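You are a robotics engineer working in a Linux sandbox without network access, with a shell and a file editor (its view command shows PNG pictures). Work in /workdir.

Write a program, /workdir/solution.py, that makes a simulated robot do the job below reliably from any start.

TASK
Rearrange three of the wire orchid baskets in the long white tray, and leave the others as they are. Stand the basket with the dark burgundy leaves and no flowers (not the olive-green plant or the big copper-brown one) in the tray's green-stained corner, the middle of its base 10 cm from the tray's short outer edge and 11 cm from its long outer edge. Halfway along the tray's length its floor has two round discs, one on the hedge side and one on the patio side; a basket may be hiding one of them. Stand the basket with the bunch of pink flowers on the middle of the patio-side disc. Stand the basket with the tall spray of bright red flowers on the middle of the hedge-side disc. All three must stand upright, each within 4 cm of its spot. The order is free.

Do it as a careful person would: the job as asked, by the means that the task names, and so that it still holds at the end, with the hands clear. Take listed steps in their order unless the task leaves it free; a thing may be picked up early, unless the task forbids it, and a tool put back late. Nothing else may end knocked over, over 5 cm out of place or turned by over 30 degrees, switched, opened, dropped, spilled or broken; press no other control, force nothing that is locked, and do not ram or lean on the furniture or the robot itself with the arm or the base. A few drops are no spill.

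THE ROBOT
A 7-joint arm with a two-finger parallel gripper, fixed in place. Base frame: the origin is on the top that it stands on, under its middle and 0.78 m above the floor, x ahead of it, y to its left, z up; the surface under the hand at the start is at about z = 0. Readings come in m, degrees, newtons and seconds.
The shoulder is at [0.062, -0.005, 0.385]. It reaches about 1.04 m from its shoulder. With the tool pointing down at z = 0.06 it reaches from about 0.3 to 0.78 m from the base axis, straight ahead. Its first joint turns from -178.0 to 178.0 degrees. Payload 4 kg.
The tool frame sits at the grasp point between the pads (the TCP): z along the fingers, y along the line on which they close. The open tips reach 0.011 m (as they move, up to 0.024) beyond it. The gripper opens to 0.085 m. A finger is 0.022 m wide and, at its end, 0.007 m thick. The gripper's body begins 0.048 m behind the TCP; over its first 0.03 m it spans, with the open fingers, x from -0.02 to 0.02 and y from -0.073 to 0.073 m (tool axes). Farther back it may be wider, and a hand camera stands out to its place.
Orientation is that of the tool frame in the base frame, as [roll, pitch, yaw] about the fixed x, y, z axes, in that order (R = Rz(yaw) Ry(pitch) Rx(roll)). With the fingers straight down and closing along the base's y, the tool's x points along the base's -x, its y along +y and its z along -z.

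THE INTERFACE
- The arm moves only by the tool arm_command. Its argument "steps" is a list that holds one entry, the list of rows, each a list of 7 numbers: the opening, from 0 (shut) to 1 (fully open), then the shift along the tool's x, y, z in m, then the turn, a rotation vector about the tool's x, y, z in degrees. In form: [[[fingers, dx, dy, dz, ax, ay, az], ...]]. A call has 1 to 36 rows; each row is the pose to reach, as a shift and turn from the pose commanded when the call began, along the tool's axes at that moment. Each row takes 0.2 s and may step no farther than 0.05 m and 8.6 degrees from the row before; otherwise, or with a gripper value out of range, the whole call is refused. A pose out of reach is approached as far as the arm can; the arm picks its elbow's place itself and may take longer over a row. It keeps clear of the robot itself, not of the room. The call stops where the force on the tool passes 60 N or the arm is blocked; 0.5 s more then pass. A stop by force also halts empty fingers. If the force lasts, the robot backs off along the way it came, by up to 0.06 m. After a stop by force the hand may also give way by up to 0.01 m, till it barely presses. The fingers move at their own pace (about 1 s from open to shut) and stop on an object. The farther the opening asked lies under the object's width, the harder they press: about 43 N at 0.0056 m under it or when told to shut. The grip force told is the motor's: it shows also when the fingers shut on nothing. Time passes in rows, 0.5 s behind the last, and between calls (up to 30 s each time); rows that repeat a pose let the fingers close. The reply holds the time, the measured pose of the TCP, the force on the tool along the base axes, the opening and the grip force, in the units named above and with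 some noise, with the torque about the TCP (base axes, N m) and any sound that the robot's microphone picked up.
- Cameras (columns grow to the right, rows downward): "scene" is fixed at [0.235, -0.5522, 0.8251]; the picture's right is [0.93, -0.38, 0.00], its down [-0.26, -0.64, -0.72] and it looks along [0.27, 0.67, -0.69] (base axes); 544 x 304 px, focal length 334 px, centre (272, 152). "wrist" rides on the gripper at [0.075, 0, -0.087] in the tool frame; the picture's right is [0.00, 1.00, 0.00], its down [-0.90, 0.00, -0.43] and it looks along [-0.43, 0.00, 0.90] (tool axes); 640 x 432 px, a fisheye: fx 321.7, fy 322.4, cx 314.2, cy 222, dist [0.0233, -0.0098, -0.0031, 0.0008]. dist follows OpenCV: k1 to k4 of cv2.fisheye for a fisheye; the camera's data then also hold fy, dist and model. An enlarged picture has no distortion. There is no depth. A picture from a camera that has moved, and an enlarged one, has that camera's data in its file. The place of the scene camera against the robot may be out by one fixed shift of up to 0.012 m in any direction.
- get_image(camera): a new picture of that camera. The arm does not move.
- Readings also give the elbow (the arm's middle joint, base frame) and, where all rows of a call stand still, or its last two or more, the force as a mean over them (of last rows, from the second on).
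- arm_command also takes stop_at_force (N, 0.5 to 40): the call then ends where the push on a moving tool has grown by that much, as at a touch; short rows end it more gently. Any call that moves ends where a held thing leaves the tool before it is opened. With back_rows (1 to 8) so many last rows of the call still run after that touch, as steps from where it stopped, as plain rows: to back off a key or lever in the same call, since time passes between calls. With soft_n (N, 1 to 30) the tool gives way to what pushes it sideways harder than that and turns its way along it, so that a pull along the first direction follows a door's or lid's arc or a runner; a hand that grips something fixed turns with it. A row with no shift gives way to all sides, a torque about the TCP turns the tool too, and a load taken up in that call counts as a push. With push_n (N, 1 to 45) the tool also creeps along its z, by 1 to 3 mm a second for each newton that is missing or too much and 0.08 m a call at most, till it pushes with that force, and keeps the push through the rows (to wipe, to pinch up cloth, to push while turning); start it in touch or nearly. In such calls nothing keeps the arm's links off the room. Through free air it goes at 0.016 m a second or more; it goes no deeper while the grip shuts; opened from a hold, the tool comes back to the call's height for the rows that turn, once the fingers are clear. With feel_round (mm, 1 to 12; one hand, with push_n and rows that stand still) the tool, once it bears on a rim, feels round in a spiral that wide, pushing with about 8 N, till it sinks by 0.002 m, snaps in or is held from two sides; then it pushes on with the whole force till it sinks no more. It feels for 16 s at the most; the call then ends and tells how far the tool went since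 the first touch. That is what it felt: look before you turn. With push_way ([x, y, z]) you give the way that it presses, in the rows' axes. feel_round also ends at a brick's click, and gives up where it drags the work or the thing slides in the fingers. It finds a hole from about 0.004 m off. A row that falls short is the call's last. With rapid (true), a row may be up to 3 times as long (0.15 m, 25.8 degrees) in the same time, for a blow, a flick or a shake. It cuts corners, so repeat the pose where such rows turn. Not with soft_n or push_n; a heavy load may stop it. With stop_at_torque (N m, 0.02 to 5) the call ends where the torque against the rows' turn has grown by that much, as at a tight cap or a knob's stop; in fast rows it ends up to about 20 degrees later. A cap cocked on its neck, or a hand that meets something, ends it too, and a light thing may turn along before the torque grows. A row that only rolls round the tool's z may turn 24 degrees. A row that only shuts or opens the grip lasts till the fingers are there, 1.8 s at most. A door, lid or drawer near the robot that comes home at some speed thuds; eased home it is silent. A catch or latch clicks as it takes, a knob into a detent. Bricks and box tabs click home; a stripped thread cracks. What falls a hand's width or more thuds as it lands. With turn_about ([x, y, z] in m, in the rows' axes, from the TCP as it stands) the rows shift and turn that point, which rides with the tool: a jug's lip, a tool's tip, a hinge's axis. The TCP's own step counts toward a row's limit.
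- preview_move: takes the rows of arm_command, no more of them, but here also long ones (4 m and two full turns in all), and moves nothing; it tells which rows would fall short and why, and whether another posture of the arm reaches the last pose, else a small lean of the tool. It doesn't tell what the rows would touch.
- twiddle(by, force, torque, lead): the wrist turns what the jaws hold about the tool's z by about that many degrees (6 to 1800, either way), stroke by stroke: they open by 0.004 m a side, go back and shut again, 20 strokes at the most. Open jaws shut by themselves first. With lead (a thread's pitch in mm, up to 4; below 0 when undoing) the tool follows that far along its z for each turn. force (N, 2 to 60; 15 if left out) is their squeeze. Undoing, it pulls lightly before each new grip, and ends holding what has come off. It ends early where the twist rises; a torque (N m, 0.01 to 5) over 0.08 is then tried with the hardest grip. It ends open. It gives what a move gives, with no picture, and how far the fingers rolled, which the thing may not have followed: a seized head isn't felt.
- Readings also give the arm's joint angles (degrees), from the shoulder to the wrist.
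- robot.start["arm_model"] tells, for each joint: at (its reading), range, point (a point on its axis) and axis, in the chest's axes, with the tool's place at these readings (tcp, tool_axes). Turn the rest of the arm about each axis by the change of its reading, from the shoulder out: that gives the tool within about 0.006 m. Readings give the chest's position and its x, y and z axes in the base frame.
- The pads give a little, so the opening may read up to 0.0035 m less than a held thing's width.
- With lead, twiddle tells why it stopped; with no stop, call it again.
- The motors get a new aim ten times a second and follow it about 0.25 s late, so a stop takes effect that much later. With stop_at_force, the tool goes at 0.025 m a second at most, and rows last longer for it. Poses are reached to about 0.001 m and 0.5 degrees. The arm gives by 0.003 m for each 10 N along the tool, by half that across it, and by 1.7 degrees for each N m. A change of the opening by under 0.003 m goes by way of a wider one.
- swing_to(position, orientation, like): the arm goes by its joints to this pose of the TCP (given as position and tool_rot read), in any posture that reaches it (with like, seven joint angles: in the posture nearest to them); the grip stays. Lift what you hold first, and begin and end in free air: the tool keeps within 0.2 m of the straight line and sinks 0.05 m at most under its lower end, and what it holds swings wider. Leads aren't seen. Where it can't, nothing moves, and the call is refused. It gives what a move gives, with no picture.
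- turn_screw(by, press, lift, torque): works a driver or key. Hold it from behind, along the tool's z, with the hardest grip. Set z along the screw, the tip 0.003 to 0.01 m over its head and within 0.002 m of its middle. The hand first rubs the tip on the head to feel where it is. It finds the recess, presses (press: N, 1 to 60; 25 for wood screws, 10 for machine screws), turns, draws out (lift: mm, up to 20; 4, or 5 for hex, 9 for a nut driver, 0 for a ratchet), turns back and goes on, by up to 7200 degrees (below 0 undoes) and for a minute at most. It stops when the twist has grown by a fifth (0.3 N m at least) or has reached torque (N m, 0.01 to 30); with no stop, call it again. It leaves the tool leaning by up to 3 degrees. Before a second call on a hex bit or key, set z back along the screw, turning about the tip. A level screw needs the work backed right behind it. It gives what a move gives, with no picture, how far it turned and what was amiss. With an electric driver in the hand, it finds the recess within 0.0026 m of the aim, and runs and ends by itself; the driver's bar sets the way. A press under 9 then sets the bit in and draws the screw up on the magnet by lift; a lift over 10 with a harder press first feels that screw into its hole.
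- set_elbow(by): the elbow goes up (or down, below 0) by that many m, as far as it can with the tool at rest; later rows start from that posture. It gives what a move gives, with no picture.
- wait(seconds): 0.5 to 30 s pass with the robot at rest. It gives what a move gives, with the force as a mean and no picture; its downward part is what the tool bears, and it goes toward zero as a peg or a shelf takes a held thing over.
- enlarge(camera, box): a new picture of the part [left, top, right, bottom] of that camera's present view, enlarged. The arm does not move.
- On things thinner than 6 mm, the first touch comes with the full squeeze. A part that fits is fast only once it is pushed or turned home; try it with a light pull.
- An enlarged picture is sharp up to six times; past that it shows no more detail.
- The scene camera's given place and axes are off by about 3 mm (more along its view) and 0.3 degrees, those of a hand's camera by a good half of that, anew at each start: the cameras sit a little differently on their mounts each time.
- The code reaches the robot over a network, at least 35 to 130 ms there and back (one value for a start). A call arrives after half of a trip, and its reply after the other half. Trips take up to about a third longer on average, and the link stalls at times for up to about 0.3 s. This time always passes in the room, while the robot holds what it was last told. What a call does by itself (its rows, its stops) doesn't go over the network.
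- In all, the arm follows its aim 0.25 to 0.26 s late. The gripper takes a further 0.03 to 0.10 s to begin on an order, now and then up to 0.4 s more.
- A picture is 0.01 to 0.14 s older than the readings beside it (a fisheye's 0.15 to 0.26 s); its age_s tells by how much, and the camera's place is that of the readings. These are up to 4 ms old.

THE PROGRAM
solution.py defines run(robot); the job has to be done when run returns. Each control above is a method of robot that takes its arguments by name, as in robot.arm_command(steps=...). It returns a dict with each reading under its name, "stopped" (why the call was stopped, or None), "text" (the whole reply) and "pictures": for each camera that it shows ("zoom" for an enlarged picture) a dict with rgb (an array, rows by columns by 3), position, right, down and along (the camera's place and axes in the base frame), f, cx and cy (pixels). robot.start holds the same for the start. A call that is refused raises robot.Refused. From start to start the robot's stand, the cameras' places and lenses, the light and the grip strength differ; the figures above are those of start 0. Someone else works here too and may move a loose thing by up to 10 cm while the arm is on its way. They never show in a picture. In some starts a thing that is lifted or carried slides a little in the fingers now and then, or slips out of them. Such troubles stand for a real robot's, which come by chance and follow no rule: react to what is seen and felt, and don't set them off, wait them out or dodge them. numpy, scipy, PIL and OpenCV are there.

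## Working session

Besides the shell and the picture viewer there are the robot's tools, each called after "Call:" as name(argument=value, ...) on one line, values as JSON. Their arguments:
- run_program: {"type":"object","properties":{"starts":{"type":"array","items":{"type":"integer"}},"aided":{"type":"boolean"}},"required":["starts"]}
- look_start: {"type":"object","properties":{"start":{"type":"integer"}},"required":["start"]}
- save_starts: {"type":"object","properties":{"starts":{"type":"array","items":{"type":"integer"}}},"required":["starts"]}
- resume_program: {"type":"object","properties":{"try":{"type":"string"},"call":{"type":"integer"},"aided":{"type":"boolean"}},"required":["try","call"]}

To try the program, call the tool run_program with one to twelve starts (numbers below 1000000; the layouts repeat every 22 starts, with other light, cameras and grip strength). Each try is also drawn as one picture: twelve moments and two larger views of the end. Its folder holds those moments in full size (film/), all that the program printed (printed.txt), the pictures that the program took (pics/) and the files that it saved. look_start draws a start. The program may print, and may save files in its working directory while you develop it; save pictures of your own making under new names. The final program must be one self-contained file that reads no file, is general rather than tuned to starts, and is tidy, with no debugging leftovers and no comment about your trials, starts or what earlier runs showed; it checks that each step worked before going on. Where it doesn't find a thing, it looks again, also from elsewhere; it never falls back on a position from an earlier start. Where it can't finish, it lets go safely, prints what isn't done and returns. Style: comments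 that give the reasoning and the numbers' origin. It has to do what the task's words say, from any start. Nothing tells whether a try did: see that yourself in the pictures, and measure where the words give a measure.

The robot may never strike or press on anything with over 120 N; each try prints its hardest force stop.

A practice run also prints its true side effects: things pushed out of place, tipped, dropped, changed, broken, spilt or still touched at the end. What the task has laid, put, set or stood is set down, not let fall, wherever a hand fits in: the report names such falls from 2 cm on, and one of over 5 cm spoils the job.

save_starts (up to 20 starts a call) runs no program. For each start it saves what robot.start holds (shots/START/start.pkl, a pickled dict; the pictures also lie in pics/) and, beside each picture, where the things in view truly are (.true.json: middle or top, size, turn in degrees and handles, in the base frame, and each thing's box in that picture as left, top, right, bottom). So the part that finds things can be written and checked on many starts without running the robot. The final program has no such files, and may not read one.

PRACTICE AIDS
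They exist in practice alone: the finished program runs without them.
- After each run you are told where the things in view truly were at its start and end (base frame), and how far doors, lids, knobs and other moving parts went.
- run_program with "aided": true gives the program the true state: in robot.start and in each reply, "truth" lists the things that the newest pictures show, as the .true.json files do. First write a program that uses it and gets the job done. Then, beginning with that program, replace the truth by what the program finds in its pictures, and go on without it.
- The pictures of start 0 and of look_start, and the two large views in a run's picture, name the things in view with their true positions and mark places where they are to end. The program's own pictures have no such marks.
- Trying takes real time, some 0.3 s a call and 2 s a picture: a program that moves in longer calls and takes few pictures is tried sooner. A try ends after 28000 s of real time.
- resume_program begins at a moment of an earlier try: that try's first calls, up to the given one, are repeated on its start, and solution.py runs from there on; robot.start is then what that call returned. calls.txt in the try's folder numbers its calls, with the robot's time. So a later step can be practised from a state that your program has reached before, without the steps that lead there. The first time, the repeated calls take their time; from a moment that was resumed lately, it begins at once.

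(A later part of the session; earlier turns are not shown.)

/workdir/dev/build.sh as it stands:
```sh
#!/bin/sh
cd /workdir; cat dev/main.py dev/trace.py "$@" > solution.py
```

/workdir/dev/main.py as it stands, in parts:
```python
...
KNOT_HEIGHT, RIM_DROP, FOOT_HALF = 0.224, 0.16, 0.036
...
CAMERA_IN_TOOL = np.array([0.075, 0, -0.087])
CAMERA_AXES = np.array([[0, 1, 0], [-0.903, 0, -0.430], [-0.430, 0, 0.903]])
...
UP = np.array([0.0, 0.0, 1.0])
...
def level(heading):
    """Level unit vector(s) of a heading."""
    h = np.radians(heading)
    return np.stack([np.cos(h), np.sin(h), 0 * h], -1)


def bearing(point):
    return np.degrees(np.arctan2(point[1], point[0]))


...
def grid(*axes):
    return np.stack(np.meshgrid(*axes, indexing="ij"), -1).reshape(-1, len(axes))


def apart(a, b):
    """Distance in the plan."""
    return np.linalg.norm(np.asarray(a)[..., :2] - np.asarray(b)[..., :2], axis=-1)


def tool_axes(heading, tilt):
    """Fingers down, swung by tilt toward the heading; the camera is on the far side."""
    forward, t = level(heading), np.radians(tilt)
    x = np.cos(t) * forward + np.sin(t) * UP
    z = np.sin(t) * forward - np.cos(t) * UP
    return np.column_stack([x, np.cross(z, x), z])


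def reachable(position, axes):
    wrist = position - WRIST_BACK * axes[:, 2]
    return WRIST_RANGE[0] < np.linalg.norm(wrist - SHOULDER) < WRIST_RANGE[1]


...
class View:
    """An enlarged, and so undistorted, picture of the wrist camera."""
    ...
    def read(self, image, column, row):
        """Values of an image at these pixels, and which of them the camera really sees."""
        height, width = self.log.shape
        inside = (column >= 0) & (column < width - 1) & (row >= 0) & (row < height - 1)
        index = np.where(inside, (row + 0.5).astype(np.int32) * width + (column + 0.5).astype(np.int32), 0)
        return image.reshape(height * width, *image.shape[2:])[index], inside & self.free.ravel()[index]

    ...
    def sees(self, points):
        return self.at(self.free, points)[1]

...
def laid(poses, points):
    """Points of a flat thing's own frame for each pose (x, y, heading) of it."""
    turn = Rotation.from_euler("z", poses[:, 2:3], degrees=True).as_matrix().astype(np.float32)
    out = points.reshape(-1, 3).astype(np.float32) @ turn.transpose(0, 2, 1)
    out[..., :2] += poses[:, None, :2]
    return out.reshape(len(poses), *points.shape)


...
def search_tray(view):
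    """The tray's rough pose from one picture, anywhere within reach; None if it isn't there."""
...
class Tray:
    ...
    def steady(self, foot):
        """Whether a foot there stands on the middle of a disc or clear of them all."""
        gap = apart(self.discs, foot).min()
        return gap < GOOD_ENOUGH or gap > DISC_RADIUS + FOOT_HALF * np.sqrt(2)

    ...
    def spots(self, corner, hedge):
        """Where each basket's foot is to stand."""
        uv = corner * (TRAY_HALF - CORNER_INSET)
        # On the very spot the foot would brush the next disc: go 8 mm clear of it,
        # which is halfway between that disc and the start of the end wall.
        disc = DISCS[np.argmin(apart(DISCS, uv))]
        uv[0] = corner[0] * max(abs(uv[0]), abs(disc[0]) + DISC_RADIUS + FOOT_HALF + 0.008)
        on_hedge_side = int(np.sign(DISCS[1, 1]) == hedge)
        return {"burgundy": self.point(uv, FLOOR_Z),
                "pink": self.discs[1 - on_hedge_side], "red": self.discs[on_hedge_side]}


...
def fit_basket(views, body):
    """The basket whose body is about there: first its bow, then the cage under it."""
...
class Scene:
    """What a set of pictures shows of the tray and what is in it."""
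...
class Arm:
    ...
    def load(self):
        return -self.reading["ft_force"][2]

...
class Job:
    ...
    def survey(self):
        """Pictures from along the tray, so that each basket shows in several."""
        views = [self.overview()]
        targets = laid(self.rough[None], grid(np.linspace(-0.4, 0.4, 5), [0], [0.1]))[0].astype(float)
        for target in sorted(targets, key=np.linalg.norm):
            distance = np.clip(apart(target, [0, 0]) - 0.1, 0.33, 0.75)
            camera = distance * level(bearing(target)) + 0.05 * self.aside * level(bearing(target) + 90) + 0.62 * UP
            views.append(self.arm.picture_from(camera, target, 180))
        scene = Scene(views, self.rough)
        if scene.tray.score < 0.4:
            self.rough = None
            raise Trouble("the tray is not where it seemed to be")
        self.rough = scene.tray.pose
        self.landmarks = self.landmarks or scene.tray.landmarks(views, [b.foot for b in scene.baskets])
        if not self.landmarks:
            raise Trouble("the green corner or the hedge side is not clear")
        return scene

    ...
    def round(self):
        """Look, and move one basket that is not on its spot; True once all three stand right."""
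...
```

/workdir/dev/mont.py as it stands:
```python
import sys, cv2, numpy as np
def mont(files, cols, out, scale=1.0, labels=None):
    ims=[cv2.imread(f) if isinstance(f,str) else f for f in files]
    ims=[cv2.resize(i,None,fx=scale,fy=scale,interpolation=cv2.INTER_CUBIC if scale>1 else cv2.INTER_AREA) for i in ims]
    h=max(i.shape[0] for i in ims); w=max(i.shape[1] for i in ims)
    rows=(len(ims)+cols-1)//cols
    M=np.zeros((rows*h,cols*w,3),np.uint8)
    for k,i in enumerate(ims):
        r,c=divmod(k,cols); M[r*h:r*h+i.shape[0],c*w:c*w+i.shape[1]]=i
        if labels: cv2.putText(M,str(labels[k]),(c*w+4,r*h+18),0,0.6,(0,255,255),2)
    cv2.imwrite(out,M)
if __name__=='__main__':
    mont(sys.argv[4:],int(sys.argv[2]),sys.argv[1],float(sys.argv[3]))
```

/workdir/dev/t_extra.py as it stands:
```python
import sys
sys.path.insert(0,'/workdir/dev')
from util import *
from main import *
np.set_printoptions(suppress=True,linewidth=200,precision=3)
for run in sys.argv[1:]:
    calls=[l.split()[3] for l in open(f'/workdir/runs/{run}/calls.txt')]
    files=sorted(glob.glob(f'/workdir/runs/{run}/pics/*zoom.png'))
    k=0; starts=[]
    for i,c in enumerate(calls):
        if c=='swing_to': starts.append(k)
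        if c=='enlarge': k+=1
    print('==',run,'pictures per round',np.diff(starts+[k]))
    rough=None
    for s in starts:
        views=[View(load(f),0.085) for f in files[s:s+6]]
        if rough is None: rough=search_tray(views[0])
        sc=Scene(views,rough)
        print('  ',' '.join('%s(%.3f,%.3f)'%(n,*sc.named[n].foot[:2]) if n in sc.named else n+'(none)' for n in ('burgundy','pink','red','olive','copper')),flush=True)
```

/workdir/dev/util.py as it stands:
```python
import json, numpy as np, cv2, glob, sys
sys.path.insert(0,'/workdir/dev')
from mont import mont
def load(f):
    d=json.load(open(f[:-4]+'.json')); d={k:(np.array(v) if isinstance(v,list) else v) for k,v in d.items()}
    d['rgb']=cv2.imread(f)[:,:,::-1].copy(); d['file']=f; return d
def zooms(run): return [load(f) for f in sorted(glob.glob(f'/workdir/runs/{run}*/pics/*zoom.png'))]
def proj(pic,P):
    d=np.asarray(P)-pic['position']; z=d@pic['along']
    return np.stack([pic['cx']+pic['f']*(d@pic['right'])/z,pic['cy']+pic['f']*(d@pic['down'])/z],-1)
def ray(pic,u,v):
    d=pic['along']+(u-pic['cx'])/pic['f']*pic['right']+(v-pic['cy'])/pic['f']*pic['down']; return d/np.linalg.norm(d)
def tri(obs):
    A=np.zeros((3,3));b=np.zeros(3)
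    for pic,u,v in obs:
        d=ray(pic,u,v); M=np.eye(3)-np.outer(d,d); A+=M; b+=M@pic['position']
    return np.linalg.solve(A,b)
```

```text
truly, parts that move: dalmatian label turns from -35 (shut) to 50 (open) degrees: -0.1 at the start, -1.8 to -0.1 on the way, -1.8 at the end; rose skirt label turns from -35 (shut) to 50 (open) degrees: -0 at the start, -0.9 to -0 on the way, -0.9 at the end; long orchid leaf turns from -60 (shut) to 70 (open) degrees: -0 at the start, -0 to -0 on the way, -0 at the end; long orchid leaf turns from -60 (shut) to 70 (open) degrees: -0 at the start, -0 to -0 on the way, -0 at the end; long orchid leaf turns from -60 (shut) to 70 (open) degrees: 0 at the start, 0 to 0 on the way, 0 at the end; long orchid leaf turns from -60 (shut) to 70 (open) degrees: 0 at the start, 0 to 0 on the way, 0 at the end; long orchid leaf turns from -60 (shut) to 70 (open) degrees: 0.1 at the start, 0.1 to 0.1 on the way, 0.1 at the end; long orchid leaf turns from -60 (shut) to 70 (open) degrees: -0 at the start, -0 to -0 on the way, -0 at the end
All three stand upright; from their spots: burgundy 2 mm, pink 1 mm, red 1 mm

start 269007: the program ran to its end; ended at 269 s after 186 calls; force stops 0; side effects: none; picture: runs/023_start269007/film.png
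truly, at the start (base frame, m): burgundy orchid basket middle [0.597, 0.093, 0.143], turned -102.0 degrees; green tray corner top [0.315, -0.18, 0.005], turned -135.0 degrees; red velvet basket middle [0.825, 0.041, 0.134], turned -127.0 degrees; middle back tray disc top [0.713, -0.025, 0.014], turned -135.0 degrees; rose skirt basket middle [0.735, 0.243, 0.134], turned -132.0 degrees; middle front tray disc top [0.597, 0.093, 0.014], turned -135.0 degrees; dalmatian label middle [0.603, 0.122, 0.163], turned to -0.1 degrees (shut -35.0, open 50.0); burgundy orchid middle [0.579, 0.111, 0.103], turned -102.0 degrees; plant tray middle [0.666, 0.05, 0.028], turned -135.0 degrees; red velvet label middle [0.83, 0.007, 0.15], turned to -0.1 degrees (shut -35.0, open 50.0); golden fan label middle [0.832, 0.181, 0.15], turned to -0.0 degrees (shut -35.0, open 50.0); rose skirt orchid middle [0.725, 0.267, 0.076], turned -132.0 degrees; red velvet orchid middle [0.826, 0.052, 0.149], turned -127.0 degrees; lava stone middle [0.808, 0.171, 0.049], turned 2.0 degrees; lava stone middle [0.83, 0.153, 0.049], turned 155.0 degrees; golden fan basket middle [0.845, 0.181, 0.134], turned -121.0 degrees
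truly, at the end (base frame, m): burgundy orchid basket middle [0.31, -0.178, 0.134], turned -137.0 degrees; green tray corner top [0.315, -0.18, 0.005], turned -135.0 degrees; red velvet basket middle [0.708, -0.035, 0.143], turned -125.0 degrees; middle back tray disc top [0.713, -0.025, 0.014], turned -135.0 degrees; rose skirt basket middle [0.601, 0.09, 0.143], turned -132.0 degrees; middle front tray disc top [0.597, 0.093, 0.014], turned -135.0 degrees; red velvet label middle [0.715, -0.067, 0.159], turned to -1.7 degrees (shut -35.0, open 50.0); rose skirt label middle [0.595, 0.067, 0.159], turned to -0.9 degrees (shut -35.0, open 50.0); red velvet orchid middle [0.708, -0.023, 0.158], turned -125.0 degrees; rose skirt orchid middle [0.59, 0.113, 0.085], turned -132.0 degrees; plant tray middle [0.666, 0.05, 0.028], turned -135.0 degrees; burgundy orchid middle [0.305, -0.152, 0.094], turned -137.0 degrees; long orchid leaf middle [0.262, -0.391, 0.253], turned to -0.0 degrees (shut -60.0, open 70.0); golden fan label middle [0.832, 0.181, 0.15], turned to -0.0 degrees (shut -35.0, open 50.0)
truly, parts that move: dalmatian label turns from -35 (shut) to 50 (open) degrees: -0.1 at the start, -2.1 to -0.1 on the way, -2.1 at the end; red velvet label turns from -35 (shut) to 50 (open) degrees: -0.1 at the start, -1.7 to -0.1 on the way, -1.7 at the end; golden fan label turns from -35 (shut) to 50 (open) degrees: -0 at the start, -0 to -0 on the way, -0 at the end; long orchid leaf turns from -60 (shut) to 70 (open) degrees: -0 at the start, -0 to -0 on the way, -0 at the end; long orchid leaf turns from -60 (shut) to 70 (open) degrees: -0 at the start, -0 to -0 on the way, -0 at the end; long orchid leaf turns from -60 (shut) to 70 (open) degrees: -0 at the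 start, -0 to -0 on the way, -0 at the end; long orchid leaf turns from -60 (shut) to 70 (open) degrees: -0 at the start, -0 to -0 on the way, -0 at the end; long orchid leaf turns from -60 (shut) to 70 (open) degrees: 0 at the start, 0 to 0 on the way, 0 at the end
All three stand upright; from their spots: burgundy 4 mm, pink 4 mm, red 9 mm

start 370008: the program ran to its end; ended at 306 s after 220 calls; force stops 0; side effects: none; picture: runs/023_start370008/film.png
truly, at the start (base frame, m): burgundy orchid basket middle [0.668, 0.163, 0.143], turned -102.0 degrees; green tray corner top [0.385, -0.11, 0.005], turned -135.0 degrees; red velvet basket middle [0.896, 0.111, 0.134], turned -127.0 degrees; middle back tray disc top [0.783, 0.045, 0.014], turned -135.0 degrees; rose skirt basket middle [0.806, 0.314, 0.134], turned -132.0 degrees; middle front tray disc top [0.668, 0.163, 0.014], turned -135.0 degrees; dalmatian label middle [0.673, 0.193, 0.163], turned to -0.1 degrees (shut -35.0, open 50.0); burgundy orchid middle [0.65, 0.182, 0.103], turned -102.0 degrees; plant tray middle [0.736, 0.121, 0.028], turned -135.0 degrees; lava crumb middle [0.443, -0.153, 0.008], turned 75.0 degrees; red velvet label middle [0.901, 0.078, 0.15], turned to -0.1 degrees (shut -35.0, open 50.0); rose skirt label middle [0.8, 0.291, 0.15], turned to -0.0 degrees (shut -35.0, open 50.0); red velvet orchid middle [0.896, 0.123, 0.149], turned -127.0 degrees; golden fan label middle [0.903, 0.252, 0.15], turned to -0.0 degrees (shut -35.0, open 50.0); long orchid leaf middle [0.253, -0.308, 0.269], turned to -0.0 degrees (shut -60.0, open 70.0)
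truly, at the end (base frame, m): burgundy orchid basket middle [0.381, -0.108, 0.134], turned -136.0 degrees; green tray corner top [0.385, -0.11, 0.005], turned -135.0 degrees; red velvet basket middle [0.782, 0.044, 0.143], turned -124.0 degrees; middle back tray disc top [0.783, 0.045, 0.014], turned -135.0 degrees; rose skirt basket middle [0.67, 0.162, 0.143], turned -131.0 degrees; middle front tray disc top [0.668, 0.163, 0.014], turned -135.0 degrees; red velvet label middle [0.789, 0.012, 0.159], turned to -0.9 degrees (shut -35.0, open 50.0); rose skirt label middle [0.666, 0.145, 0.158], turned to -5.0 degrees (shut -35.0, open 50.0); dalmatian label middle [0.4, -0.088, 0.153], turned to -1.9 degrees (shut -35.0, open 50.0); red velvet orchid middle [0.782, 0.057, 0.158], turned -124.0 degrees; rose skirt orchid middle [0.66, 0.186, 0.085], turned -131.0 degrees; plant tray middle [0.736, 0.121, 0.028], turned -135.0 degrees; golden fan label middle [0.903, 0.252, 0.15], turned to -0.0 degrees (shut -35.0, open 50.0); burgundy orchid middle [0.376, -0.082, 0.094], turned -136.0 degrees
truly, parts that move: dalmatian label turns from -35 (shut) to 50 (open) degrees: -0.1 at the start, -1.9 to -0.1 on the way, -1.9 at the end; red velvet label turns from -35 (shut) to 50 (open) degrees: -0.1 at the start, -0.9 to -0.1 on the way, -0.9 at the end; rose skirt label turns from -35 (shut) to 50 (open) degrees: -0 at the start, -5 to -0 on the way, -5 at the end; golden fan label turns from -35 (shut) to 50 (open) degrees: -0 at the start, -0 to -0 on the way, -0 at the end; long orchid leaf turns from -60 (shut) to 70 (open) degrees: -0 at the start, -0 to -0 on the way, -0 at the end; long orchid leaf turns from -60 (shut) to 70 (open) degrees: -0 at the start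, -0 to -0 on the way, -0 at the end; long orchid leaf turns from -60 (shut) to 70 (open) degrees: 0 at the start, 0 to 0 on the way, 0 at the end; long orchid leaf turns from -60 (shut) to 70 (open) degrees: 0 at the start, 0 to 0 on the way, 0 at the end
Looking again: the basket does not hang freely.
All three stand upright; from their spots: burgundy 5 mm, pink 4 mm, red 2 mm

start 481009: the program ran to its end; ended at 259 s after 186 calls; force stops 0; side effects: none; picture: runs/023_start481009/film.png
truly, at the start (base frame, m): burgundy orchid basket middle [0.597, 0.093, 0.143], turned -102.0 degrees; green tray corner top [0.315, -0.18, 0.005], turned -135.0 degrees; red velvet basket middle [0.825, 0.041, 0.134], turned -127.0 degrees; middle back tray disc top [0.713, -0.025, 0.014], turned -135.0 degrees; rose skirt basket middle [0.735, 0.243, 0.134], turned -132.0 degrees; middle front tray disc top [0.597, 0.093, 0.014], turned -135.0 degrees; dalmatian label middle [0.603, 0.122, 0.163], turned to -0.1 degrees (shut -35.0, open 50.0); burgundy orchid middle [0.579, 0.111, 0.103], turned -102.0 degrees; rose skirt label middle [0.729, 0.22, 0.15], turned to -0.0 degrees (shut -35.0, open 50.0); plant tray middle [0.666, 0.05, 0.028], turned -135.0 degrees; red velvet label middle [0.83, 0.007, 0.15], turned to -0.1 degrees (shut -35.0, open 50.0); golden fan label middle [0.832, 0.181, 0.15], turned to -0.0 degrees (shut -35.0, open 50.0)
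truly, at the end (base frame, m): burgundy orchid basket middle [0.313, -0.176, 0.134], turned -135.0 degrees; green tray corner top [0.315, -0.18, 0.005], turned -135.0 degrees; red velvet basket middle [0.717, -0.024, 0.143], turned -126.0 degrees; rose skirt basket middle [0.598, 0.093, 0.143], turned -128.0 degrees; red velvet label middle [0.723, -0.058, 0.159], turned to -0.6 degrees (shut -35.0, open 50.0); rose skirt label middle [0.594, 0.07, 0.158], turned to -1.1 degrees (shut -35.0, open 50.0); red velvet orchid middle [0.717, -0.013, 0.158], turned -126.0 degrees; rose skirt orchid middle [0.586, 0.116, 0.085], turned -128.0 degrees; plant tray middle [0.666, 0.05, 0.028], turned -135.0 degrees; golden fan label middle [0.832, 0.181, 0.15], turned to -0.0 degrees (shut -35.0, open 50.0); burgundy orchid middle [0.307, -0.151, 0.094], turned -135.0 degrees
truly, parts that move: dalmatian label turns from -35 (shut) to 50 (open) degrees: -0.1 at the start, -1.9 to -0.1 on the way, -1.9 at the end; rose skirt label turns from -35 (shut) to 50 (open) degrees: -0 at the start, -1.1 to -0 on the way, -1.1 at the end; red velvet label turns from -35 (shut) to 50 (open) degrees: -0.1 at the start, -0.6 to -0.1 on the way, -0.6 at the end; golden fan label turns from -35 (shut) to 50 (open) degrees: -0 at the start, -0 to -0 on the way, -0 at the end; long orchid leaf turns from -60 (shut) to 70 (open) degrees: -0 at the start, -0 to -0 on the way, -0 at the end; long orchid leaf turns from -60 (shut) to 70 (open) degrees: -0 at the start, -0 to -0 on the way, -0 at the end; long orchid leaf turns from -60 (shut) to 70 (open) degrees: -0 at the start, -0 to -0 on the way, -0 at the end; long orchid leaf turns from -60 (shut) to 70 (open) degrees: 0 at the start, 0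 to 0 on the way, 0 at the end
All three stand upright; from their spots: burgundy 2 mm, pink 2 mm, red 3 mm

start 592010: the program ran to its end; ended at 328 s after 230 calls; force stops 0; side effects: none; picture: runs/023_start592010/film.png
truly, at the start (base frame, m): burgundy orchid basket middle [0.668, 0.163, 0.143], turned -102.0 degrees; green tray corner top [0.385, -0.11, 0.005], turned -135.0 degrees; red velvet basket middle [0.896, 0.111, 0.134], turned -127.0 degrees; middle back tray disc top [0.783, 0.045, 0.014], turned -135.0 degrees; rose skirt basket middle [0.806, 0.314, 0.134], turned -132.0 degrees; middle front tray disc top [0.668, 0.163, 0.014], turned -135.0 degrees; dalmatian label middle [0.673, 0.193, 0.163], turned to -0.1 degrees (shut -35.0, open 50.0); burgundy orchid middle [0.65, 0.182, 0.103], turned -102.0 degrees
truly, at the end (base frame, m): burgundy orchid basket middle [0.382, -0.106, 0.134], turned -141.0 degrees; green tray corner top [0.385, -0.11, 0.005], turned -135.0 degrees; red velvet basket middle [0.787, 0.047, 0.143], turned -128.0 degrees; rose skirt basket middle [0.668, 0.162, 0.143], turned -124.0 degrees; middle front tray disc top [0.668, 0.163, 0.014], turned -135.0 degrees; red velvet label middle [0.792, 0.014, 0.159], turned to -0.7 degrees (shut -35.0, open 50.0); rose skirt label middle [0.665, 0.142, 0.158], turned to -3.3 degrees (shut -35.0, open 50.0); red velvet orchid middle [0.787, 0.059, 0.158], turned -127.0 degrees; rose skirt orchid middle [0.655, 0.185, 0.085], turned -125.0 degrees; plant tray middle [0.736, 0.121, 0.028], turned -135.0 degrees; golden fan label middle [0.903, 0.251, 0.15], turned to -0.0 degrees (shut -35.0, open 50.0); burgundy orchid middle [0.378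, -0.08, 0.094], turned -139.0 degrees
truly, parts that move: dalmatian label turns from -35 (shut) to 50 (open) degrees: -0.1 at the start, -2.8 to -0.1 on the way, -2.8 at the end; long orchid leaf turns from -60 (shut) to 70 (open) degrees: -0 at the start, -0 to -0 on the way, -0 at the end; long orchid leaf turns from -60 (shut) to 70 (open) degrees: -0 at the start, -0 to -0 on the way, -0 at the end; long orchid leaf turns from -60 (shut) to 70 (open) degrees: 0 at the start, 0 to 0 on the way, 0 at the end; long orchid leaf turns from -60 (shut) to 70 (open) degrees: 0 at the start, 0 to 0 on the way, 0 at the end; long orchid leaf turns from -60 (shut) to 70 (open) degrees: 0 at the start, 0 to 0 on the way, 0 at the end; long orchid leaf turns from -60 (shut) to 70 (open) degrees: -0 at the start, -0 to -0 on the way, -0 at the end; long orchid leaf turns from -60 (shut) to 70 (open) degrees: -0 at the start, -0 to -0 on the way, -0 at the end
All three stand upright; from their spots: burgundy 1 mm, pink 2 mm, red 5 mm

start 703011: the program ran to its end; ended at 274 s after 191 calls; force stops 0; side effects: none; picture: runs/023_start703011/film.png
truly, at the start (base frame, m): burgundy orchid basket middle [0.597, 0.093, 0.143], turned -102.0 degrees; green tray corner top [0.315, -0.18, 0.005], turned -135.0 degrees; red velvet basket middle [0.825, 0.041, 0.134], turned -127.0 degrees; rose skirt basket middle [0.735, 0.243, 0.134], turned -132.0 degrees; long orchid leaf middle [0.262, -0.391, 0.253], turned to -0.0 degrees (shut -60.0, open 70.0); long orchid leaf middle [0.246, -0.394, 0.219], turned to -0.0 degrees (shut -60.0, open 70.0); lava crumb middle [0.372, -0.224, 0.008], turned 75.0 degrees; long orchid leaf middle [0.227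, -0.413, 0.187], turned to 0.0 degrees (shut -60.0, open 70.0); long orchid leaf middle [0.183, -0.379, 0.269], turned to -0.0 degrees (shut -60.0, open 70.0); long orchid leaf middle [0.197, -0.409, 0.22], turned to 0.0 degrees (shut -60.0, open 70.0); dalmatian label middle [0.603, 0.122, 0.163], turned to -0.1 degrees (shut -35.0, open 50.0); long orchid leaf middle [0.197, -0.462, 0.303], turned to -0.0 degrees (shut -60.0, open 70.0); long orchid leaf middle [0.226, -0.504, 0.276], turned to 0.1 degrees (shut -60.0, open 70.0); burgundy orchid middle [0.579, 0.111, 0.103], turned -102.0 degrees; plant tray middle [0.666, 0.05, 0.028], turned -135.0 degrees; red velvet label middle [0.83, 0.007, 0.15], turned to -0.1 degrees (shut -35.0, open 50.0)
truly, at the end (base frame, m): burgundy orchid basket middle [0.312, -0.177, 0.134], turned -135.0 degrees; green tray corner top [0.315, -0.18, 0.005], turned -135.0 degrees; red velvet basket middle [0.719, -0.017, 0.143], turned -125.0 degrees; rose skirt basket middle [0.596, 0.093, 0.143], turned -129.0 degrees; middle front tray disc top [0.597, 0.093, 0.014], turned -135.0 degrees; red velvet label middle [0.726, -0.049, 0.159], turned to -1.4 degrees (shut -35.0, open 50.0); rose skirt label middle [0.592, 0.07, 0.158], turned to -1.1 degrees (shut -35.0, open 50.0); dalmatian label middle [0.331, -0.157, 0.153], turned to -2.0 degrees (shut -35.0, open 50.0); red velvet orchid middle [0.719, -0.005, 0.158], turned -125.0 degrees; rose skirt orchid middle [0.585, 0.115, 0.085], turned -129.0 degrees; plant tray middle [0.666, 0.05, 0.028], turned -135.0 degrees; golden fan label middle [0.832, 0.181, 0.15], turned to -0.0 degrees (shut -35.0, open 50.0); burgundy orchid middle [0.307, -0.151, 0.094], turned -135.0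 degrees
truly, parts that move: long orchid leaf turns from -60 (shut) to 70 (open) degrees: -0 at the start, -0 to -0 on the way, -0 at the end; long orchid leaf turns from -60 (shut) to 70 (open) degrees: -0 at the start, -0 to -0 on the way, -0 at the end; long orchid leaf turns from -60 (shut) to 70 (open) degrees: 0 at the start, 0 to 0 on the way, 0 at the end; long orchid leaf turns from -60 (shut) to 70 (open) degrees: -0 at the start, -0 to -0 on the way, -0 at the end; long orchid leaf turns from -60 (shut) to 70 (open) degrees: 0 at the start, 0 to 0 on the way, 0 at the end; dalmatian label turns from -35 (shut) to 50 (open) degrees: -0.1 at the start, -2 to -0.1 on the way, -2 at the end; long orchid leaf turns from -60 (shut) to 70 (open) degrees: -0 at the start, -0 to -0 on the way, -0 at the end; long orchid leaf turns from -60 (shut) to 70 (open) degrees: 0.1 at the start, 0.1 to 0.1 on the way, 0.1 at the end
All three stand upright; from their spots: burgundy 3 mm, pink 2 mm, red 11 mm
```

```bash
cd /workdir && python3 dev/t_extra.py 023_start14002 023_start25003 023_start36004 > dev/o1.txt 2>&1 &
cd /workdir && python3 dev/t_extra.py 023_start55555 023_start370008 023_start592010 > dev/o2.txt 2>&1; wait; cat /workdir/dev/o1.txt /workdir/dev/o2.txt
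```

```text
== 023_start14002 pictures per round [20 11 16 15 22  6 15]
   burgundy(0.599,0.093) pink(0.739,0.246) red(0.829,0.042) olive(0.848,0.180) copper(0.888,0.408)
   burgundy(0.313,-0.178) pink(0.741,0.247) red(0.831,0.043) olive(0.851,0.180) copper(0.890,0.409)
   burgundy(0.311,-0.181) pink(0.734,0.244) red(0.827,0.043) olive(0.847,0.180) copper(0.886,0.404)
   burgundy(0.309,-0.181) pink(0.599,0.092) red(0.827,0.041) olive(0.847,0.179) copper(0.887,0.407)
   burgundy(0.309,-0.182) pink(0.599,0.092) red(0.710,-0.026) olive(0.849,0.179) copper(0.889,0.406)
   burgundy(none) pink(0.600,0.093) red(0.710,-0.025) olive(0.850,0.180) copper(0.890,0.409)
   burgundy(0.312,-0.180) pink(0.600,0.093) red(0.710,-0.026) olive(0.848,0.182) copper(0.887,0.407)
== 023_start25003 pictures per round [19 16 15 20  6 15]
   burgundy(0.633,0.126) pink(0.770,0.278) red(0.866,0.076) olive(0.884,0.215) copper(0.923,0.442)
   burgundy(0.341,-0.144) pink(0.769,0.278) red(0.863,0.077) olive(0.883,0.215) copper(0.923,0.442)
   burgundy(0.344,-0.142) pink(0.631,0.128) red(0.863,0.078) olive(0.883,0.214) copper(0.920,0.440)
   burgundy(0.341,-0.145) pink(0.627,0.125) red(0.744,0.006) olive(0.885,0.215) copper(0.925,0.442)
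   burgundy(none) pink(0.631,0.127) red(0.744,0.008) olive(0.884,0.213) copper(0.923,0.441)
   burgundy(0.336,-0.145) pink(0.629,0.127) red(0.745,0.008) olive(0.885,0.216) copper(0.923,0.445)
== 023_start36004 pictures per round [19 12 16 15 15]
   burgundy(0.668,0.162) pink(0.806,0.314) red(0.896,0.111) olive(0.918,0.249) copper(0.958,0.479)
   burgundy(0.377,-0.109) pink(0.805,0.313) red(0.898,0.110) olive(0.918,0.249) copper(0.958,0.478)
   burgundy(0.376,-0.108) pink(0.807,0.319) red(0.900,0.112) olive(0.919,0.251) copper(0.960,0.483)
   burgundy(0.375,-0.109) pink(0.667,0.160) red(0.898,0.111) olive(0.918,0.250) copper(0.957,0.476)
   burgundy(0.375,-0.109) pink(0.667,0.160) red(0.783,0.045) olive(0.917,0.250) copper(0.956,0.476)
== 023_start55555 pictures per round [13 17 16 15  6 15]
   burgundy(0.635,0.129) pink(0.771,0.280) red(0.866,0.079) olive(0.883,0.217) copper(0.924,0.446)
   burgundy(0.555,0.041) pink(0.772,0.280) red(0.867,0.077) olive(0.887,0.216) copper(0.924,0.444)
   burgundy(none) pink(0.771,0.280) red(0.868,0.076) olive(0.887,0.217) copper(0.924,0.444)
   burgundy(none) pink(0.635,0.128) red(0.866,0.077) olive(0.888,0.215) copper(0.926,0.446)
   burgundy(none) pink(0.632,0.129) red(0.752,0.010) olive(0.888,0.218) copper(0.926,0.447)
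   burgundy(0.345,-0.151) pink(0.633,0.130) red(0.749,0.013) olive(0.884,0.217) copper(0.923,0.446)
== 023_start370008 pictures per round [19 11 16 15 15]
   burgundy(0.672,0.164) pink(0.810,0.316) red(0.901,0.115) olive(0.921,0.251) copper(0.961,0.481)
   burgundy(0.382,-0.109) pink(0.811,0.318) red(0.904,0.114) olive(0.919,0.251) copper(0.961,0.480)
   burgundy(0.382,-0.113) pink(0.808,0.318) red(0.901,0.112) olive(0.920,0.251) copper(0.961,0.479)
   burgundy(0.383,-0.109) pink(0.673,0.162) red(0.905,0.111) olive(0.927,0.254) copper(0.966,0.486)
   burgundy(0.382,-0.110) pink(0.673,0.162) red(0.785,0.046) olive(0.921,0.251) copper(0.962,0.480)
== 023_start592010 pictures per round [19 16 14 15 15]
   burgundy(0.670,0.167) pink(0.808,0.318) red(0.899,0.116) olive(0.918,0.254) copper(0.958,0.482)
   burgundy(0.381,-0.105) pink(0.805,0.318) red(0.900,0.116) olive(0.918,0.254) copper(0.959,0.485)
   burgundy(0.380,-0.105) pink(0.727,0.175) red(0.899,0.115) olive(0.920,0.253) copper(0.958,0.481)
   burgundy(0.380,-0.106) pink(0.669,0.166) red(0.900,0.116) olive(0.918,0.254) copper(0.958,0.482)
   burgundy(0.381,-0.106) pink(0.669,0.166) red(0.792,0.053) olive(0.918,0.254) copper(0.957,0.481)
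```

```bash
cd /workdir && cat > dev/t_check.py <<'E'
import sys
sys.path.insert(0,'/workdir/dev')
from util import *
from main import *
from PIL import Image, ImageDraw
np.set_printoptions(suppress=True,linewidth=200,precision=3)
def rounds(run):
    calls=[l.split()[3] for l in open(f'/workdir/runs/{run}/calls.txt')]
    files=sorted(glob.glob(f'/workdir/runs/{run}/pics/*zoom.png'))
    k=0; starts=[]
    for c in calls:
        if c=='swing_to': starts.append(k)
        if c=='enlarge': k+=1
    return [files[a:b] for a,b in zip(starts,starts[1:]+[k])]
V=lambda fs:[View(load(f),0.085) for f in fs]
if __name__=='__main__':
  for arg in sys.argv[1:]:
    run,*which=arg.split(':'); R=rounds(run); rough=search_tray(V(R[0][:1])[0]); print('==',run)
    for n,fs in enumerate(R):
        if len(fs)<9: continue
        sc=Scene(V(fs[:6]),rough)
        groups=[fs[6:9]] if str(n) not in which else [fs[k:k+3] for k in range(6,min(len(fs)-2,18),3)]
        for g in groups:
            vs=V(g); p=load(g[1]); aim=p['position']+p['along']*(0.15-p['position'][2])/p['along'][2]
            name=min(sc.named,key=lambda m:apart(sc.named[m].foot,aim)); b=fit_basket(vs,sc.named[name].foot)
            print('  round',n,g[0][-12:-9],name,'foot',b.foot,'knot',b.knot,'yaw %.0f'%b.yaw,'bend %.4f'%b.bend,b.shape[6:8],'score %.2f'%b.score,'steady',sc.tray.steady(b.foot),flush=True)
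E
python3 dev/t_check.py 023_start14002:4:6 020_start202:3:4 > dev/o1.txt 2>&1 &
python3 dev/t_check.py 023_start25003:3:5 > dev/o2.txt 2>&1; wait; cat dev/o1.txt dev/o2.txt
```

```text
== 023_start14002
  round 0 019 burgundy foot [0.6   0.092 0.011] knot [0.599 0.092 0.235] yaw 78 bend 0.0014 [ 0.001 -0.001] score 0.57 steady True
  round 1 093 pink foot [0.737 0.243 0.005] knot [0.732 0.236 0.229] yaw 47 bend 0.0080 [0.008 0.002] score 0.52 steady True
  round 2 133 pink foot [0.733 0.243 0.005] knot [0.73  0.236 0.229] yaw 49 bend 0.0076 [0.007 0.002] score 0.55 steady True
  round 3 189 red foot [0.828 0.041 0.002] knot [0.84  0.021 0.226] yaw 54 bend 0.0234 [0.009 0.022] score 0.56 steady True
  round 4 240 burgundy foot [ 0.313 -0.178  0.007] knot [ 0.298 -0.192  0.231] yaw 43 bend 0.0205 [ 0.02 -0.  ] score 0.63 steady False
  round 4 246 pink foot [0.6   0.095 0.014] knot [0.595 0.086 0.238] yaw 50 bend 0.0101 [0.01  0.002] score 0.54 steady True
  round 4 252 pink foot [0.6   0.092 0.012] knot [0.596 0.086 0.236] yaw 49 bend 0.0074 [0.007 0.001] score 0.51 steady True
  round 4 259 burgundy foot [ 0.312 -0.178  0.005] knot [ 0.296 -0.192  0.229] yaw 43 bend 0.0212 [ 0.021 -0.   ] score 0.62 steady False
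  round 6 315 burgundy foot [ 0.314 -0.179  0.003] knot [ 0.314 -0.18   0.227] yaw 44 bend 0.0004 [0. 0.] score 0.64 steady False
  round 6 321 pink foot [0.602 0.092 0.011] knot [0.597 0.086 0.235] yaw 50 bend 0.0082 [0.008 0.001] score 0.49 steady True
  round 6 327 red foot [ 0.709 -0.025  0.013] knot [ 0.724 -0.045  0.237] yaw 54 bend 0.0247 [0.007 0.024] score 0.59 steady True
== 020_start202
  round 0 019 burgundy foot [0.602 0.09  0.01 ] knot [0.599 0.09  0.234] yaw -12 bend 0.0027 [0.003 0.   ] score 0.52 steady True
  round 1 089 pink foot [0.737 0.243 0.003] knot [0.733 0.235 0.227] yaw 48 bend 0.0087 [0.008 0.002] score 0.52 steady True
  round 2 147 red foot [0.827 0.039 0.001] knot [0.84  0.02  0.225] yaw 53 bend 0.0231 [0.007 0.022] score 0.60 steady True
  round 3 199 burgundy foot [ 0.311 -0.179  0.005] knot [ 0.296 -0.194  0.229] yaw 46 bend 0.0205 [0.021 0.   ] score 0.62 steady False
  round 3 205 pink foot [0.596 0.09  0.011] knot [0.593 0.083 0.235] yaw 48 bend 0.0077 [0.007 0.002] score 0.50 steady True
  round 3 212 red foot [ 0.71  -0.033  0.012] knot [ 0.724 -0.051  0.236] yaw 57 bend 0.0229 [0.008 0.021] score 0.59 steady True
  round 3 218 burgundy foot [ 0.31  -0.178  0.006] knot [ 0.296 -0.194  0.23 ] yaw 46 bend 0.0212 [0.021 0.001] score 0.62 steady False
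  round 4 263 burgundy foot [ 0.312 -0.182  0.002] knot [ 0.314 -0.181  0.226] yaw 50 bend 0.0018 [-0.001  0.001] score 0.62 steady False
  round 4 269 pink foot [0.598 0.089 0.01 ] knot [0.594 0.083 0.234] yaw 48 bend 0.0077 [0.008 0.001] score 0.50 steady True
  round 4 275 red foot [ 0.712 -0.034  0.012] knot [ 0.724 -0.052  0.236] yaw 57 bend 0.0219 [0.009 0.02 ] score 0.57 steady True
== 023_start25003
  round 0 019 burgundy foot [0.633 0.127 0.006] knot [0.633 0.126 0.23 ] yaw 79 bend 0.0007 [0.001 0.   ] score 0.47 steady True
  round 1 090 pink foot [0.769 0.278 0.002] knot [0.766 0.27  0.226] yaw 48 bend 0.0083 [0.008 0.002] score 0.51 steady True
  round 2 148 red foot [ 0.859  0.075 -0.002] knot [0.874 0.056 0.222] yaw 53 bend 0.0244 [0.006 0.024] score 0.58 steady True
  round 3 200 burgundy foot [ 0.343 -0.143  0.005] knot [ 0.329 -0.157  0.229] yaw 45 bend 0.0202 [0.02 0.  ] score 0.60 steady False
  round 3 207 pink foot [0.629 0.126 0.011] knot [0.625 0.118 0.235] yaw 48 bend 0.0084 [0.008 0.002] score 0.50 steady True
  round 3 213 red foot [0.743 0.008 0.01 ] knot [ 0.757 -0.011  0.234] yaw 54 bend 0.0230 [0.007 0.022] score 0.57 steady True
  round 3 220 burgundy foot [ 0.341 -0.141  0.007] knot [ 0.327 -0.158  0.231] yaw 46 bend 0.0220 [0.022 0.002] score 0.57 steady False
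  round 5 270 burgundy foot [ 0.339 -0.145  0.003] knot [ 0.341 -0.145  0.227] yaw 30 bend 0.0016 [-0.002  0.   ] score 0.60 steady False
  round 5 276 pink foot [0.629 0.126 0.009] knot [0.625 0.119 0.233] yaw 47 bend 0.0087 [0.008 0.002] score 0.49 steady True
  round 5 282 red foot [0.744 0.007 0.01 ] knot [ 0.758 -0.012  0.234] yaw 54 bend 0.0246 [0.007 0.024] score 0.54 steady True
```

```bash
cd /workdir && cat > dev/t_cover.py <<'E'
import sys
sys.path.insert(0,'/workdir/dev')
from util import *
from main import *
np.set_printoptions(suppress=True,linewidth=200,precision=3)
def fake(position,axes,target,half):
    x,y,z=CAMERA_AXES@(axes.T@(target-position)-CAMERA_IN_TOOL)
    px=np.array([314,222])+322*np.arctan2(np.hypot(x,y),z)*np.array([x,y])/(np.hypot(x,y)+1e-9)
    c=np.clip(px,half,[640-half,432-half])
    def und(p):
        d=(p-[314,222])/322; r=np.linalg.norm(d); return d*np.tan(r/(1+0.02*r*r))/max(r,1e-9)
    l,r,t,b=und(c-[half,0])[0],und(c+[half,0])[0],und(c-[0,half])[1],und(c+[0,half])[1]
    f=160/max(r-l,b-t); A=CAMERA_AXES@axes.T
    return View(dict(position=position+axes@CAMERA_IN_TOOL,right=A[0],down=A[1],along=A[2],f=f,cx=80-f*(l+r)/2,cy=80-f*(t+b)/2,rgb=np.full((160,160,3),200.)),0.085)
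def survey(rough,aside,us):
    axes=tool_axes(0,35); p=np.array([0.5,0.05*aside,0.55]); views=[fake(p,axes,p+0.4*axes[:,2]-0.12*axes[:,0],216)]
    for target in sorted(laid(rough[None],grid(us,[0],[0.1]))[0].astype(float),key=np.linalg.norm):
        distance=np.clip(apart(target,[0,0])-0.1,0.33,0.75)
        camera=distance*level(bearing(target))+0.05*aside*level(bearing(target)+90)+0.62*UP
        heading=bearing(camera); best=15+np.degrees(np.arctan2((target-camera)@level(heading),camera[2]-target[2]))
        for tilt in sorted(range(0,70,5),key=lambda t:abs(t-best)):
            axes=tool_axes(heading,tilt)
            if reachable(camera-axes@CAMERA_IN_TOOL,axes): break
        views.append(fake(camera-axes@CAMERA_IN_TOOL,axes,target,180))
    return views
v=survey(np.array([0.666,0.05,45]),1,np.linspace(-.4,.4,5))
for w,i in zip(v,[224,226,228,230,232,234]):
    p=load('/workdir/runs/020_start101/pics/%03d_zoom.png'%i); print('model %.0f %.0f %.0f  real %.0f %.0f %.0f'%(4*w.f,4*w.cx,4*w.cy,p['f'],p['cx'],p['cy']))
uv=grid(np.arange(-0.42,0.421,0.02),np.arange(-0.12,0.121,0.02),[0.045])
for us in (np.linspace(-.4,.4,5),np.linspace(-.42,.42,6),np.linspace(-.42,.42,7),np.linspace(-.45,.45,7)):
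    print(us)
    for c in ((0.666,0.05),(0.701,0.085),(0.736,0.121)):
        rough=np.array([*c,45.]); P=laid(rough[None],uv)[0]; K=laid(rough[None],grid([-.42,-.41,-.4],[.08,.09,.1],[.045]))[0]; out=[]
        for aside in (0,1,-1):
            vs=survey(rough,aside,us); cnt=lambda P:sum((w.sees(P)&w.sees(P+0.19*UP)).astype(int) for w in vs)
            out.append('aside %2d: <2 views %4.1f%%, corner %d-%d'%(aside,100*(cnt(P)<2).mean(),cnt(K).min(),cnt(K).max()))
        print('   ',' | '.join(out))
E
cat > dev/t_final.py <<'E'
import sys,inspect,textwrap
sys.path.insert(0,'/workdir/dev')
from t_check import *
import main
real=main.linear_sum_assignment
def spy(s,maximize): print(np.round(s,2)); return real(s,maximize=maximize)
for run,n in (('023_start55555',2),('023_start14002',5),('023_start25003',4)):
    R=rounds(run); rough=search_tray(V(R[0][:1])[0]); main.linear_sum_assignment=spy
    sc=Scene(V(R[n][:6]),rough); print(run,[[m for m,x in sc.named.items() if x is b] for b in sc.baskets])
out=[]
for d in sorted(glob.glob('/workdir/runs/02[0-3]_*')):
    run=d.split('/')[-1]; R=rounds(run)
    if len(R[-1])!=15: continue
    g=R[-1][6:9]; p=load(g[1]); vs=V(g)
    b=max((fit_basket(vs,np.array([*s,0.045])) for s in ((0.383,-0.107),(0.348,-0.142),(0.313,-0.177))),key=lambda b:b.score)
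    out.append('%s %.1f'%(run[9:],np.degrees(b.bend/0.16)))
print('final lean of burgundy:',', '.join(out))
E
python3 dev/t_final.py > dev/o2.txt 2>&1 &
python3 dev/t_cover.py; wait; cat dev/o2.txt
```

```text
model 408 320 332  real 327 323 333
model 502 236 411  real 410 231 416
model 502 240 411  real 412 237 415
model 502 243 411  real 411 235 415
model 502 245 411  real 414 246 414
model 502 240 411  real 411 235 415
[-0.4 -0.2  0.   0.2  0.4]
    aside  0: <2 views  2.3%, corner 1-3 | aside  1: <2 views  5.0%, corner 1-1 | aside -1: <2 views  1.4%, corner 3-3
    aside  0: <2 views  0.9%, corner 3-3 | aside  1: <2 views  2.7%, corner 1-1 | aside -1: <2 views  0.2%, corner 3-3
    aside  0: <2 views  0.7%, corner 3-3 | aside  1: <2 views  4.5%, corner 1-3 | aside -1: <2 views  1.8%, corner 3-3
[-0.42  -0.252 -0.084  0.084  0.252  0.42 ]
    aside  0: <2 views  0.0%, corner 2-3 | aside  1: <2 views  0.7%, corner 1-2 | aside -1: <2 views  0.0%, corner 3-4
    aside  0: <2 views  0.0%, corner 3-3 | aside  1: <2 views  0.5%, corner 1-2 | aside -1: <2 views  0.0%, corner 3-4
    aside  0: <2 views  0.0%, corner 3-3 | aside  1: <2 views  0.2%, corner 2-3 | aside -1: <2 views  0.0%, corner 3-3
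[-0.42 -0.28 -0.14 -0.    0.14  0.28  0.42]
    aside  0: <2 views  0.0%, corner 2-3 | aside  1: <2 views  0.0%, corner 2-2 | aside -1: <2 views  0.0%, corner 3-4
    aside  0: <2 views  0.0%, corner 3-4 | aside  1: <2 views  0.2%, corner 2-2 | aside -1: <2 views  0.0%, corner 4-4
    aside  0: <2 views  0.0%, corner 4-4 | aside  1: <2 views  0.0%, corner 2-4 | aside -1: <2 views  0.0%, corner 4-4
[-0.45 -0.3  -0.15 -0.    0.15  0.3   0.45]
    aside  0: <2 views  0.0%, corner 2-3 | aside  1: <2 views  0.0%, corner 2-2 | aside -1: <2 views  0.0%, corner 3-4
    aside  0: <2 views  0.0%, corner 3-4 | aside  1: <2 views  0.0%, corner 2-2 | aside -1: <2 views  0.0%, corner 4-4
    aside  0: <2 views  0.0%, corner 4-4 | aside  1: <2 views  0.0%, corner 2-4 | aside -1: <2 views  0.0%, corner 4-4
[[0.27 0.13 0.1  0.   1.  ]
 [0.14 0.04 1.36 0.   0.  ]
 [0.11 0.99 0.2  0.02 1.  ]
 [0.33 0.46 0.15 1.   0.32]]
023_start55555 [['red'], ['copper'], ['olive'], ['pink']]
[[0.11 0.05 1.26 0.   0.  ]
 [0.3  0.18 0.2  0.   1.  ]
 [0.11 0.98 0.17 0.   0.  ]
 [0.41 0.33 0.11 1.   0.88]]
023_start14002 [['copper'], ['red'], ['olive'], ['pink']]
[[0.36 0.18 0.21 0.   1.  ]
 [0.11 0.04 1.35 0.   0.  ]
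 [0.13 0.99 0.19 0.   0.  ]
 [0.37 0.4  0.09 1.   0.83]]
023_start25003 [['red'], ['copper'], ['olive'], ['pink']]
final lean of burgundy: 101 0.5, 202 0.7, 303 0.4, 404 0.5, 505 0.7, 606 0.3, 1010 0.7, 1111 0.6, 1212 0.4, 707 0.5, 808 0.4, 909 0.7, 123456 0.7, 13579 2.2, 2345 0.2, 24680 0.7, 271828 1.0, 31415 0.6, 400001 0.4, 654321 0.4, 77123 0.9, 808080 1.0, 999983 0.4, 14002 0.1, 158006 0.5, 25003 0.6, 269007 0.8, 3001 0.4, 36004 0.7, 370008 0.5, 47005 0.3, 481009 0.1, 55555 0.5, 592010 0.4, 703011 0.3
```

```bash
cd /workdir && cp dev/main.py dev/main_v3.py && python3 - <<'E'
p='dev/main.py'; s=open(p).read()
def rep(a,b):
    global s
    assert s.count(a)==1,(s.count(a),a); s=s.replace(a,b)
rep('''        # On the very spot the foot would brush the next disc: go 8 mm clear of it,
        # which is halfway between that disc and the start of the end wall.
''','''        # On the very spot the foot could catch the next disc's edge and lean: go 0.012
        # clear of it, which leaves nearly as much before the end wall rises.
''')
rep("DISC_RADIUS + FOOT_HALF + 0.008)","DISC_RADIUS + FOOT_HALF + 0.012)")
rep('''        """Pictures from along the tray, so that each basket shows in several."""
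''','''        """Pictures from along the tray: at 0.14 apart, two show any basket clear of the fingers."""
''')
rep("np.linspace(-0.4, 0.4, 5)","np.linspace(-0.42, 0.42, 7)")
open(p,'w').write(s)
E
diff dev/main_v3.py dev/main.py; cp dev/main.py solution.py; python3 -c "import ast;ast.parse(open('solution.py').read())" && md5sum solution.py
```

```text
327,328c327,328
<         # On the very spot the foot would brush the next disc: go 8 mm clear of it,
<         # which is halfway between that disc and the start of the end wall.
---
>         # On the very spot the foot could catch the next disc's edge and lean: go 0.012
>         # clear of it, which leaves nearly as much before the end wall rises.
330c330
<         uv[0] = corner[0] * max(abs(uv[0]), abs(disc[0]) + DISC_RADIUS + FOOT_HALF + 0.008)
---
>         uv[0] = corner[0] * max(abs(uv[0]), abs(disc[0]) + DISC_RADIUS + FOOT_HALF + 0.012)
853c853
<         """Pictures from along the tray, so that each basket shows in several."""
---
>         """Pictures from along the tray: at 0.14 apart, two show any basket clear of the fingers."""
855c855
<         targets = laid(self.rough[None], grid(np.linspace(-0.4, 0.4, 5), [0], [0.1]))[0].astype(float)
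---
>         targets = laid(self.rough[None], grid(np.linspace(-0.42, 0.42, 7), [0], [0.1]))[0].astype(float)
53b50d64c999da94cd46ada31493c2c5  solution.py
```

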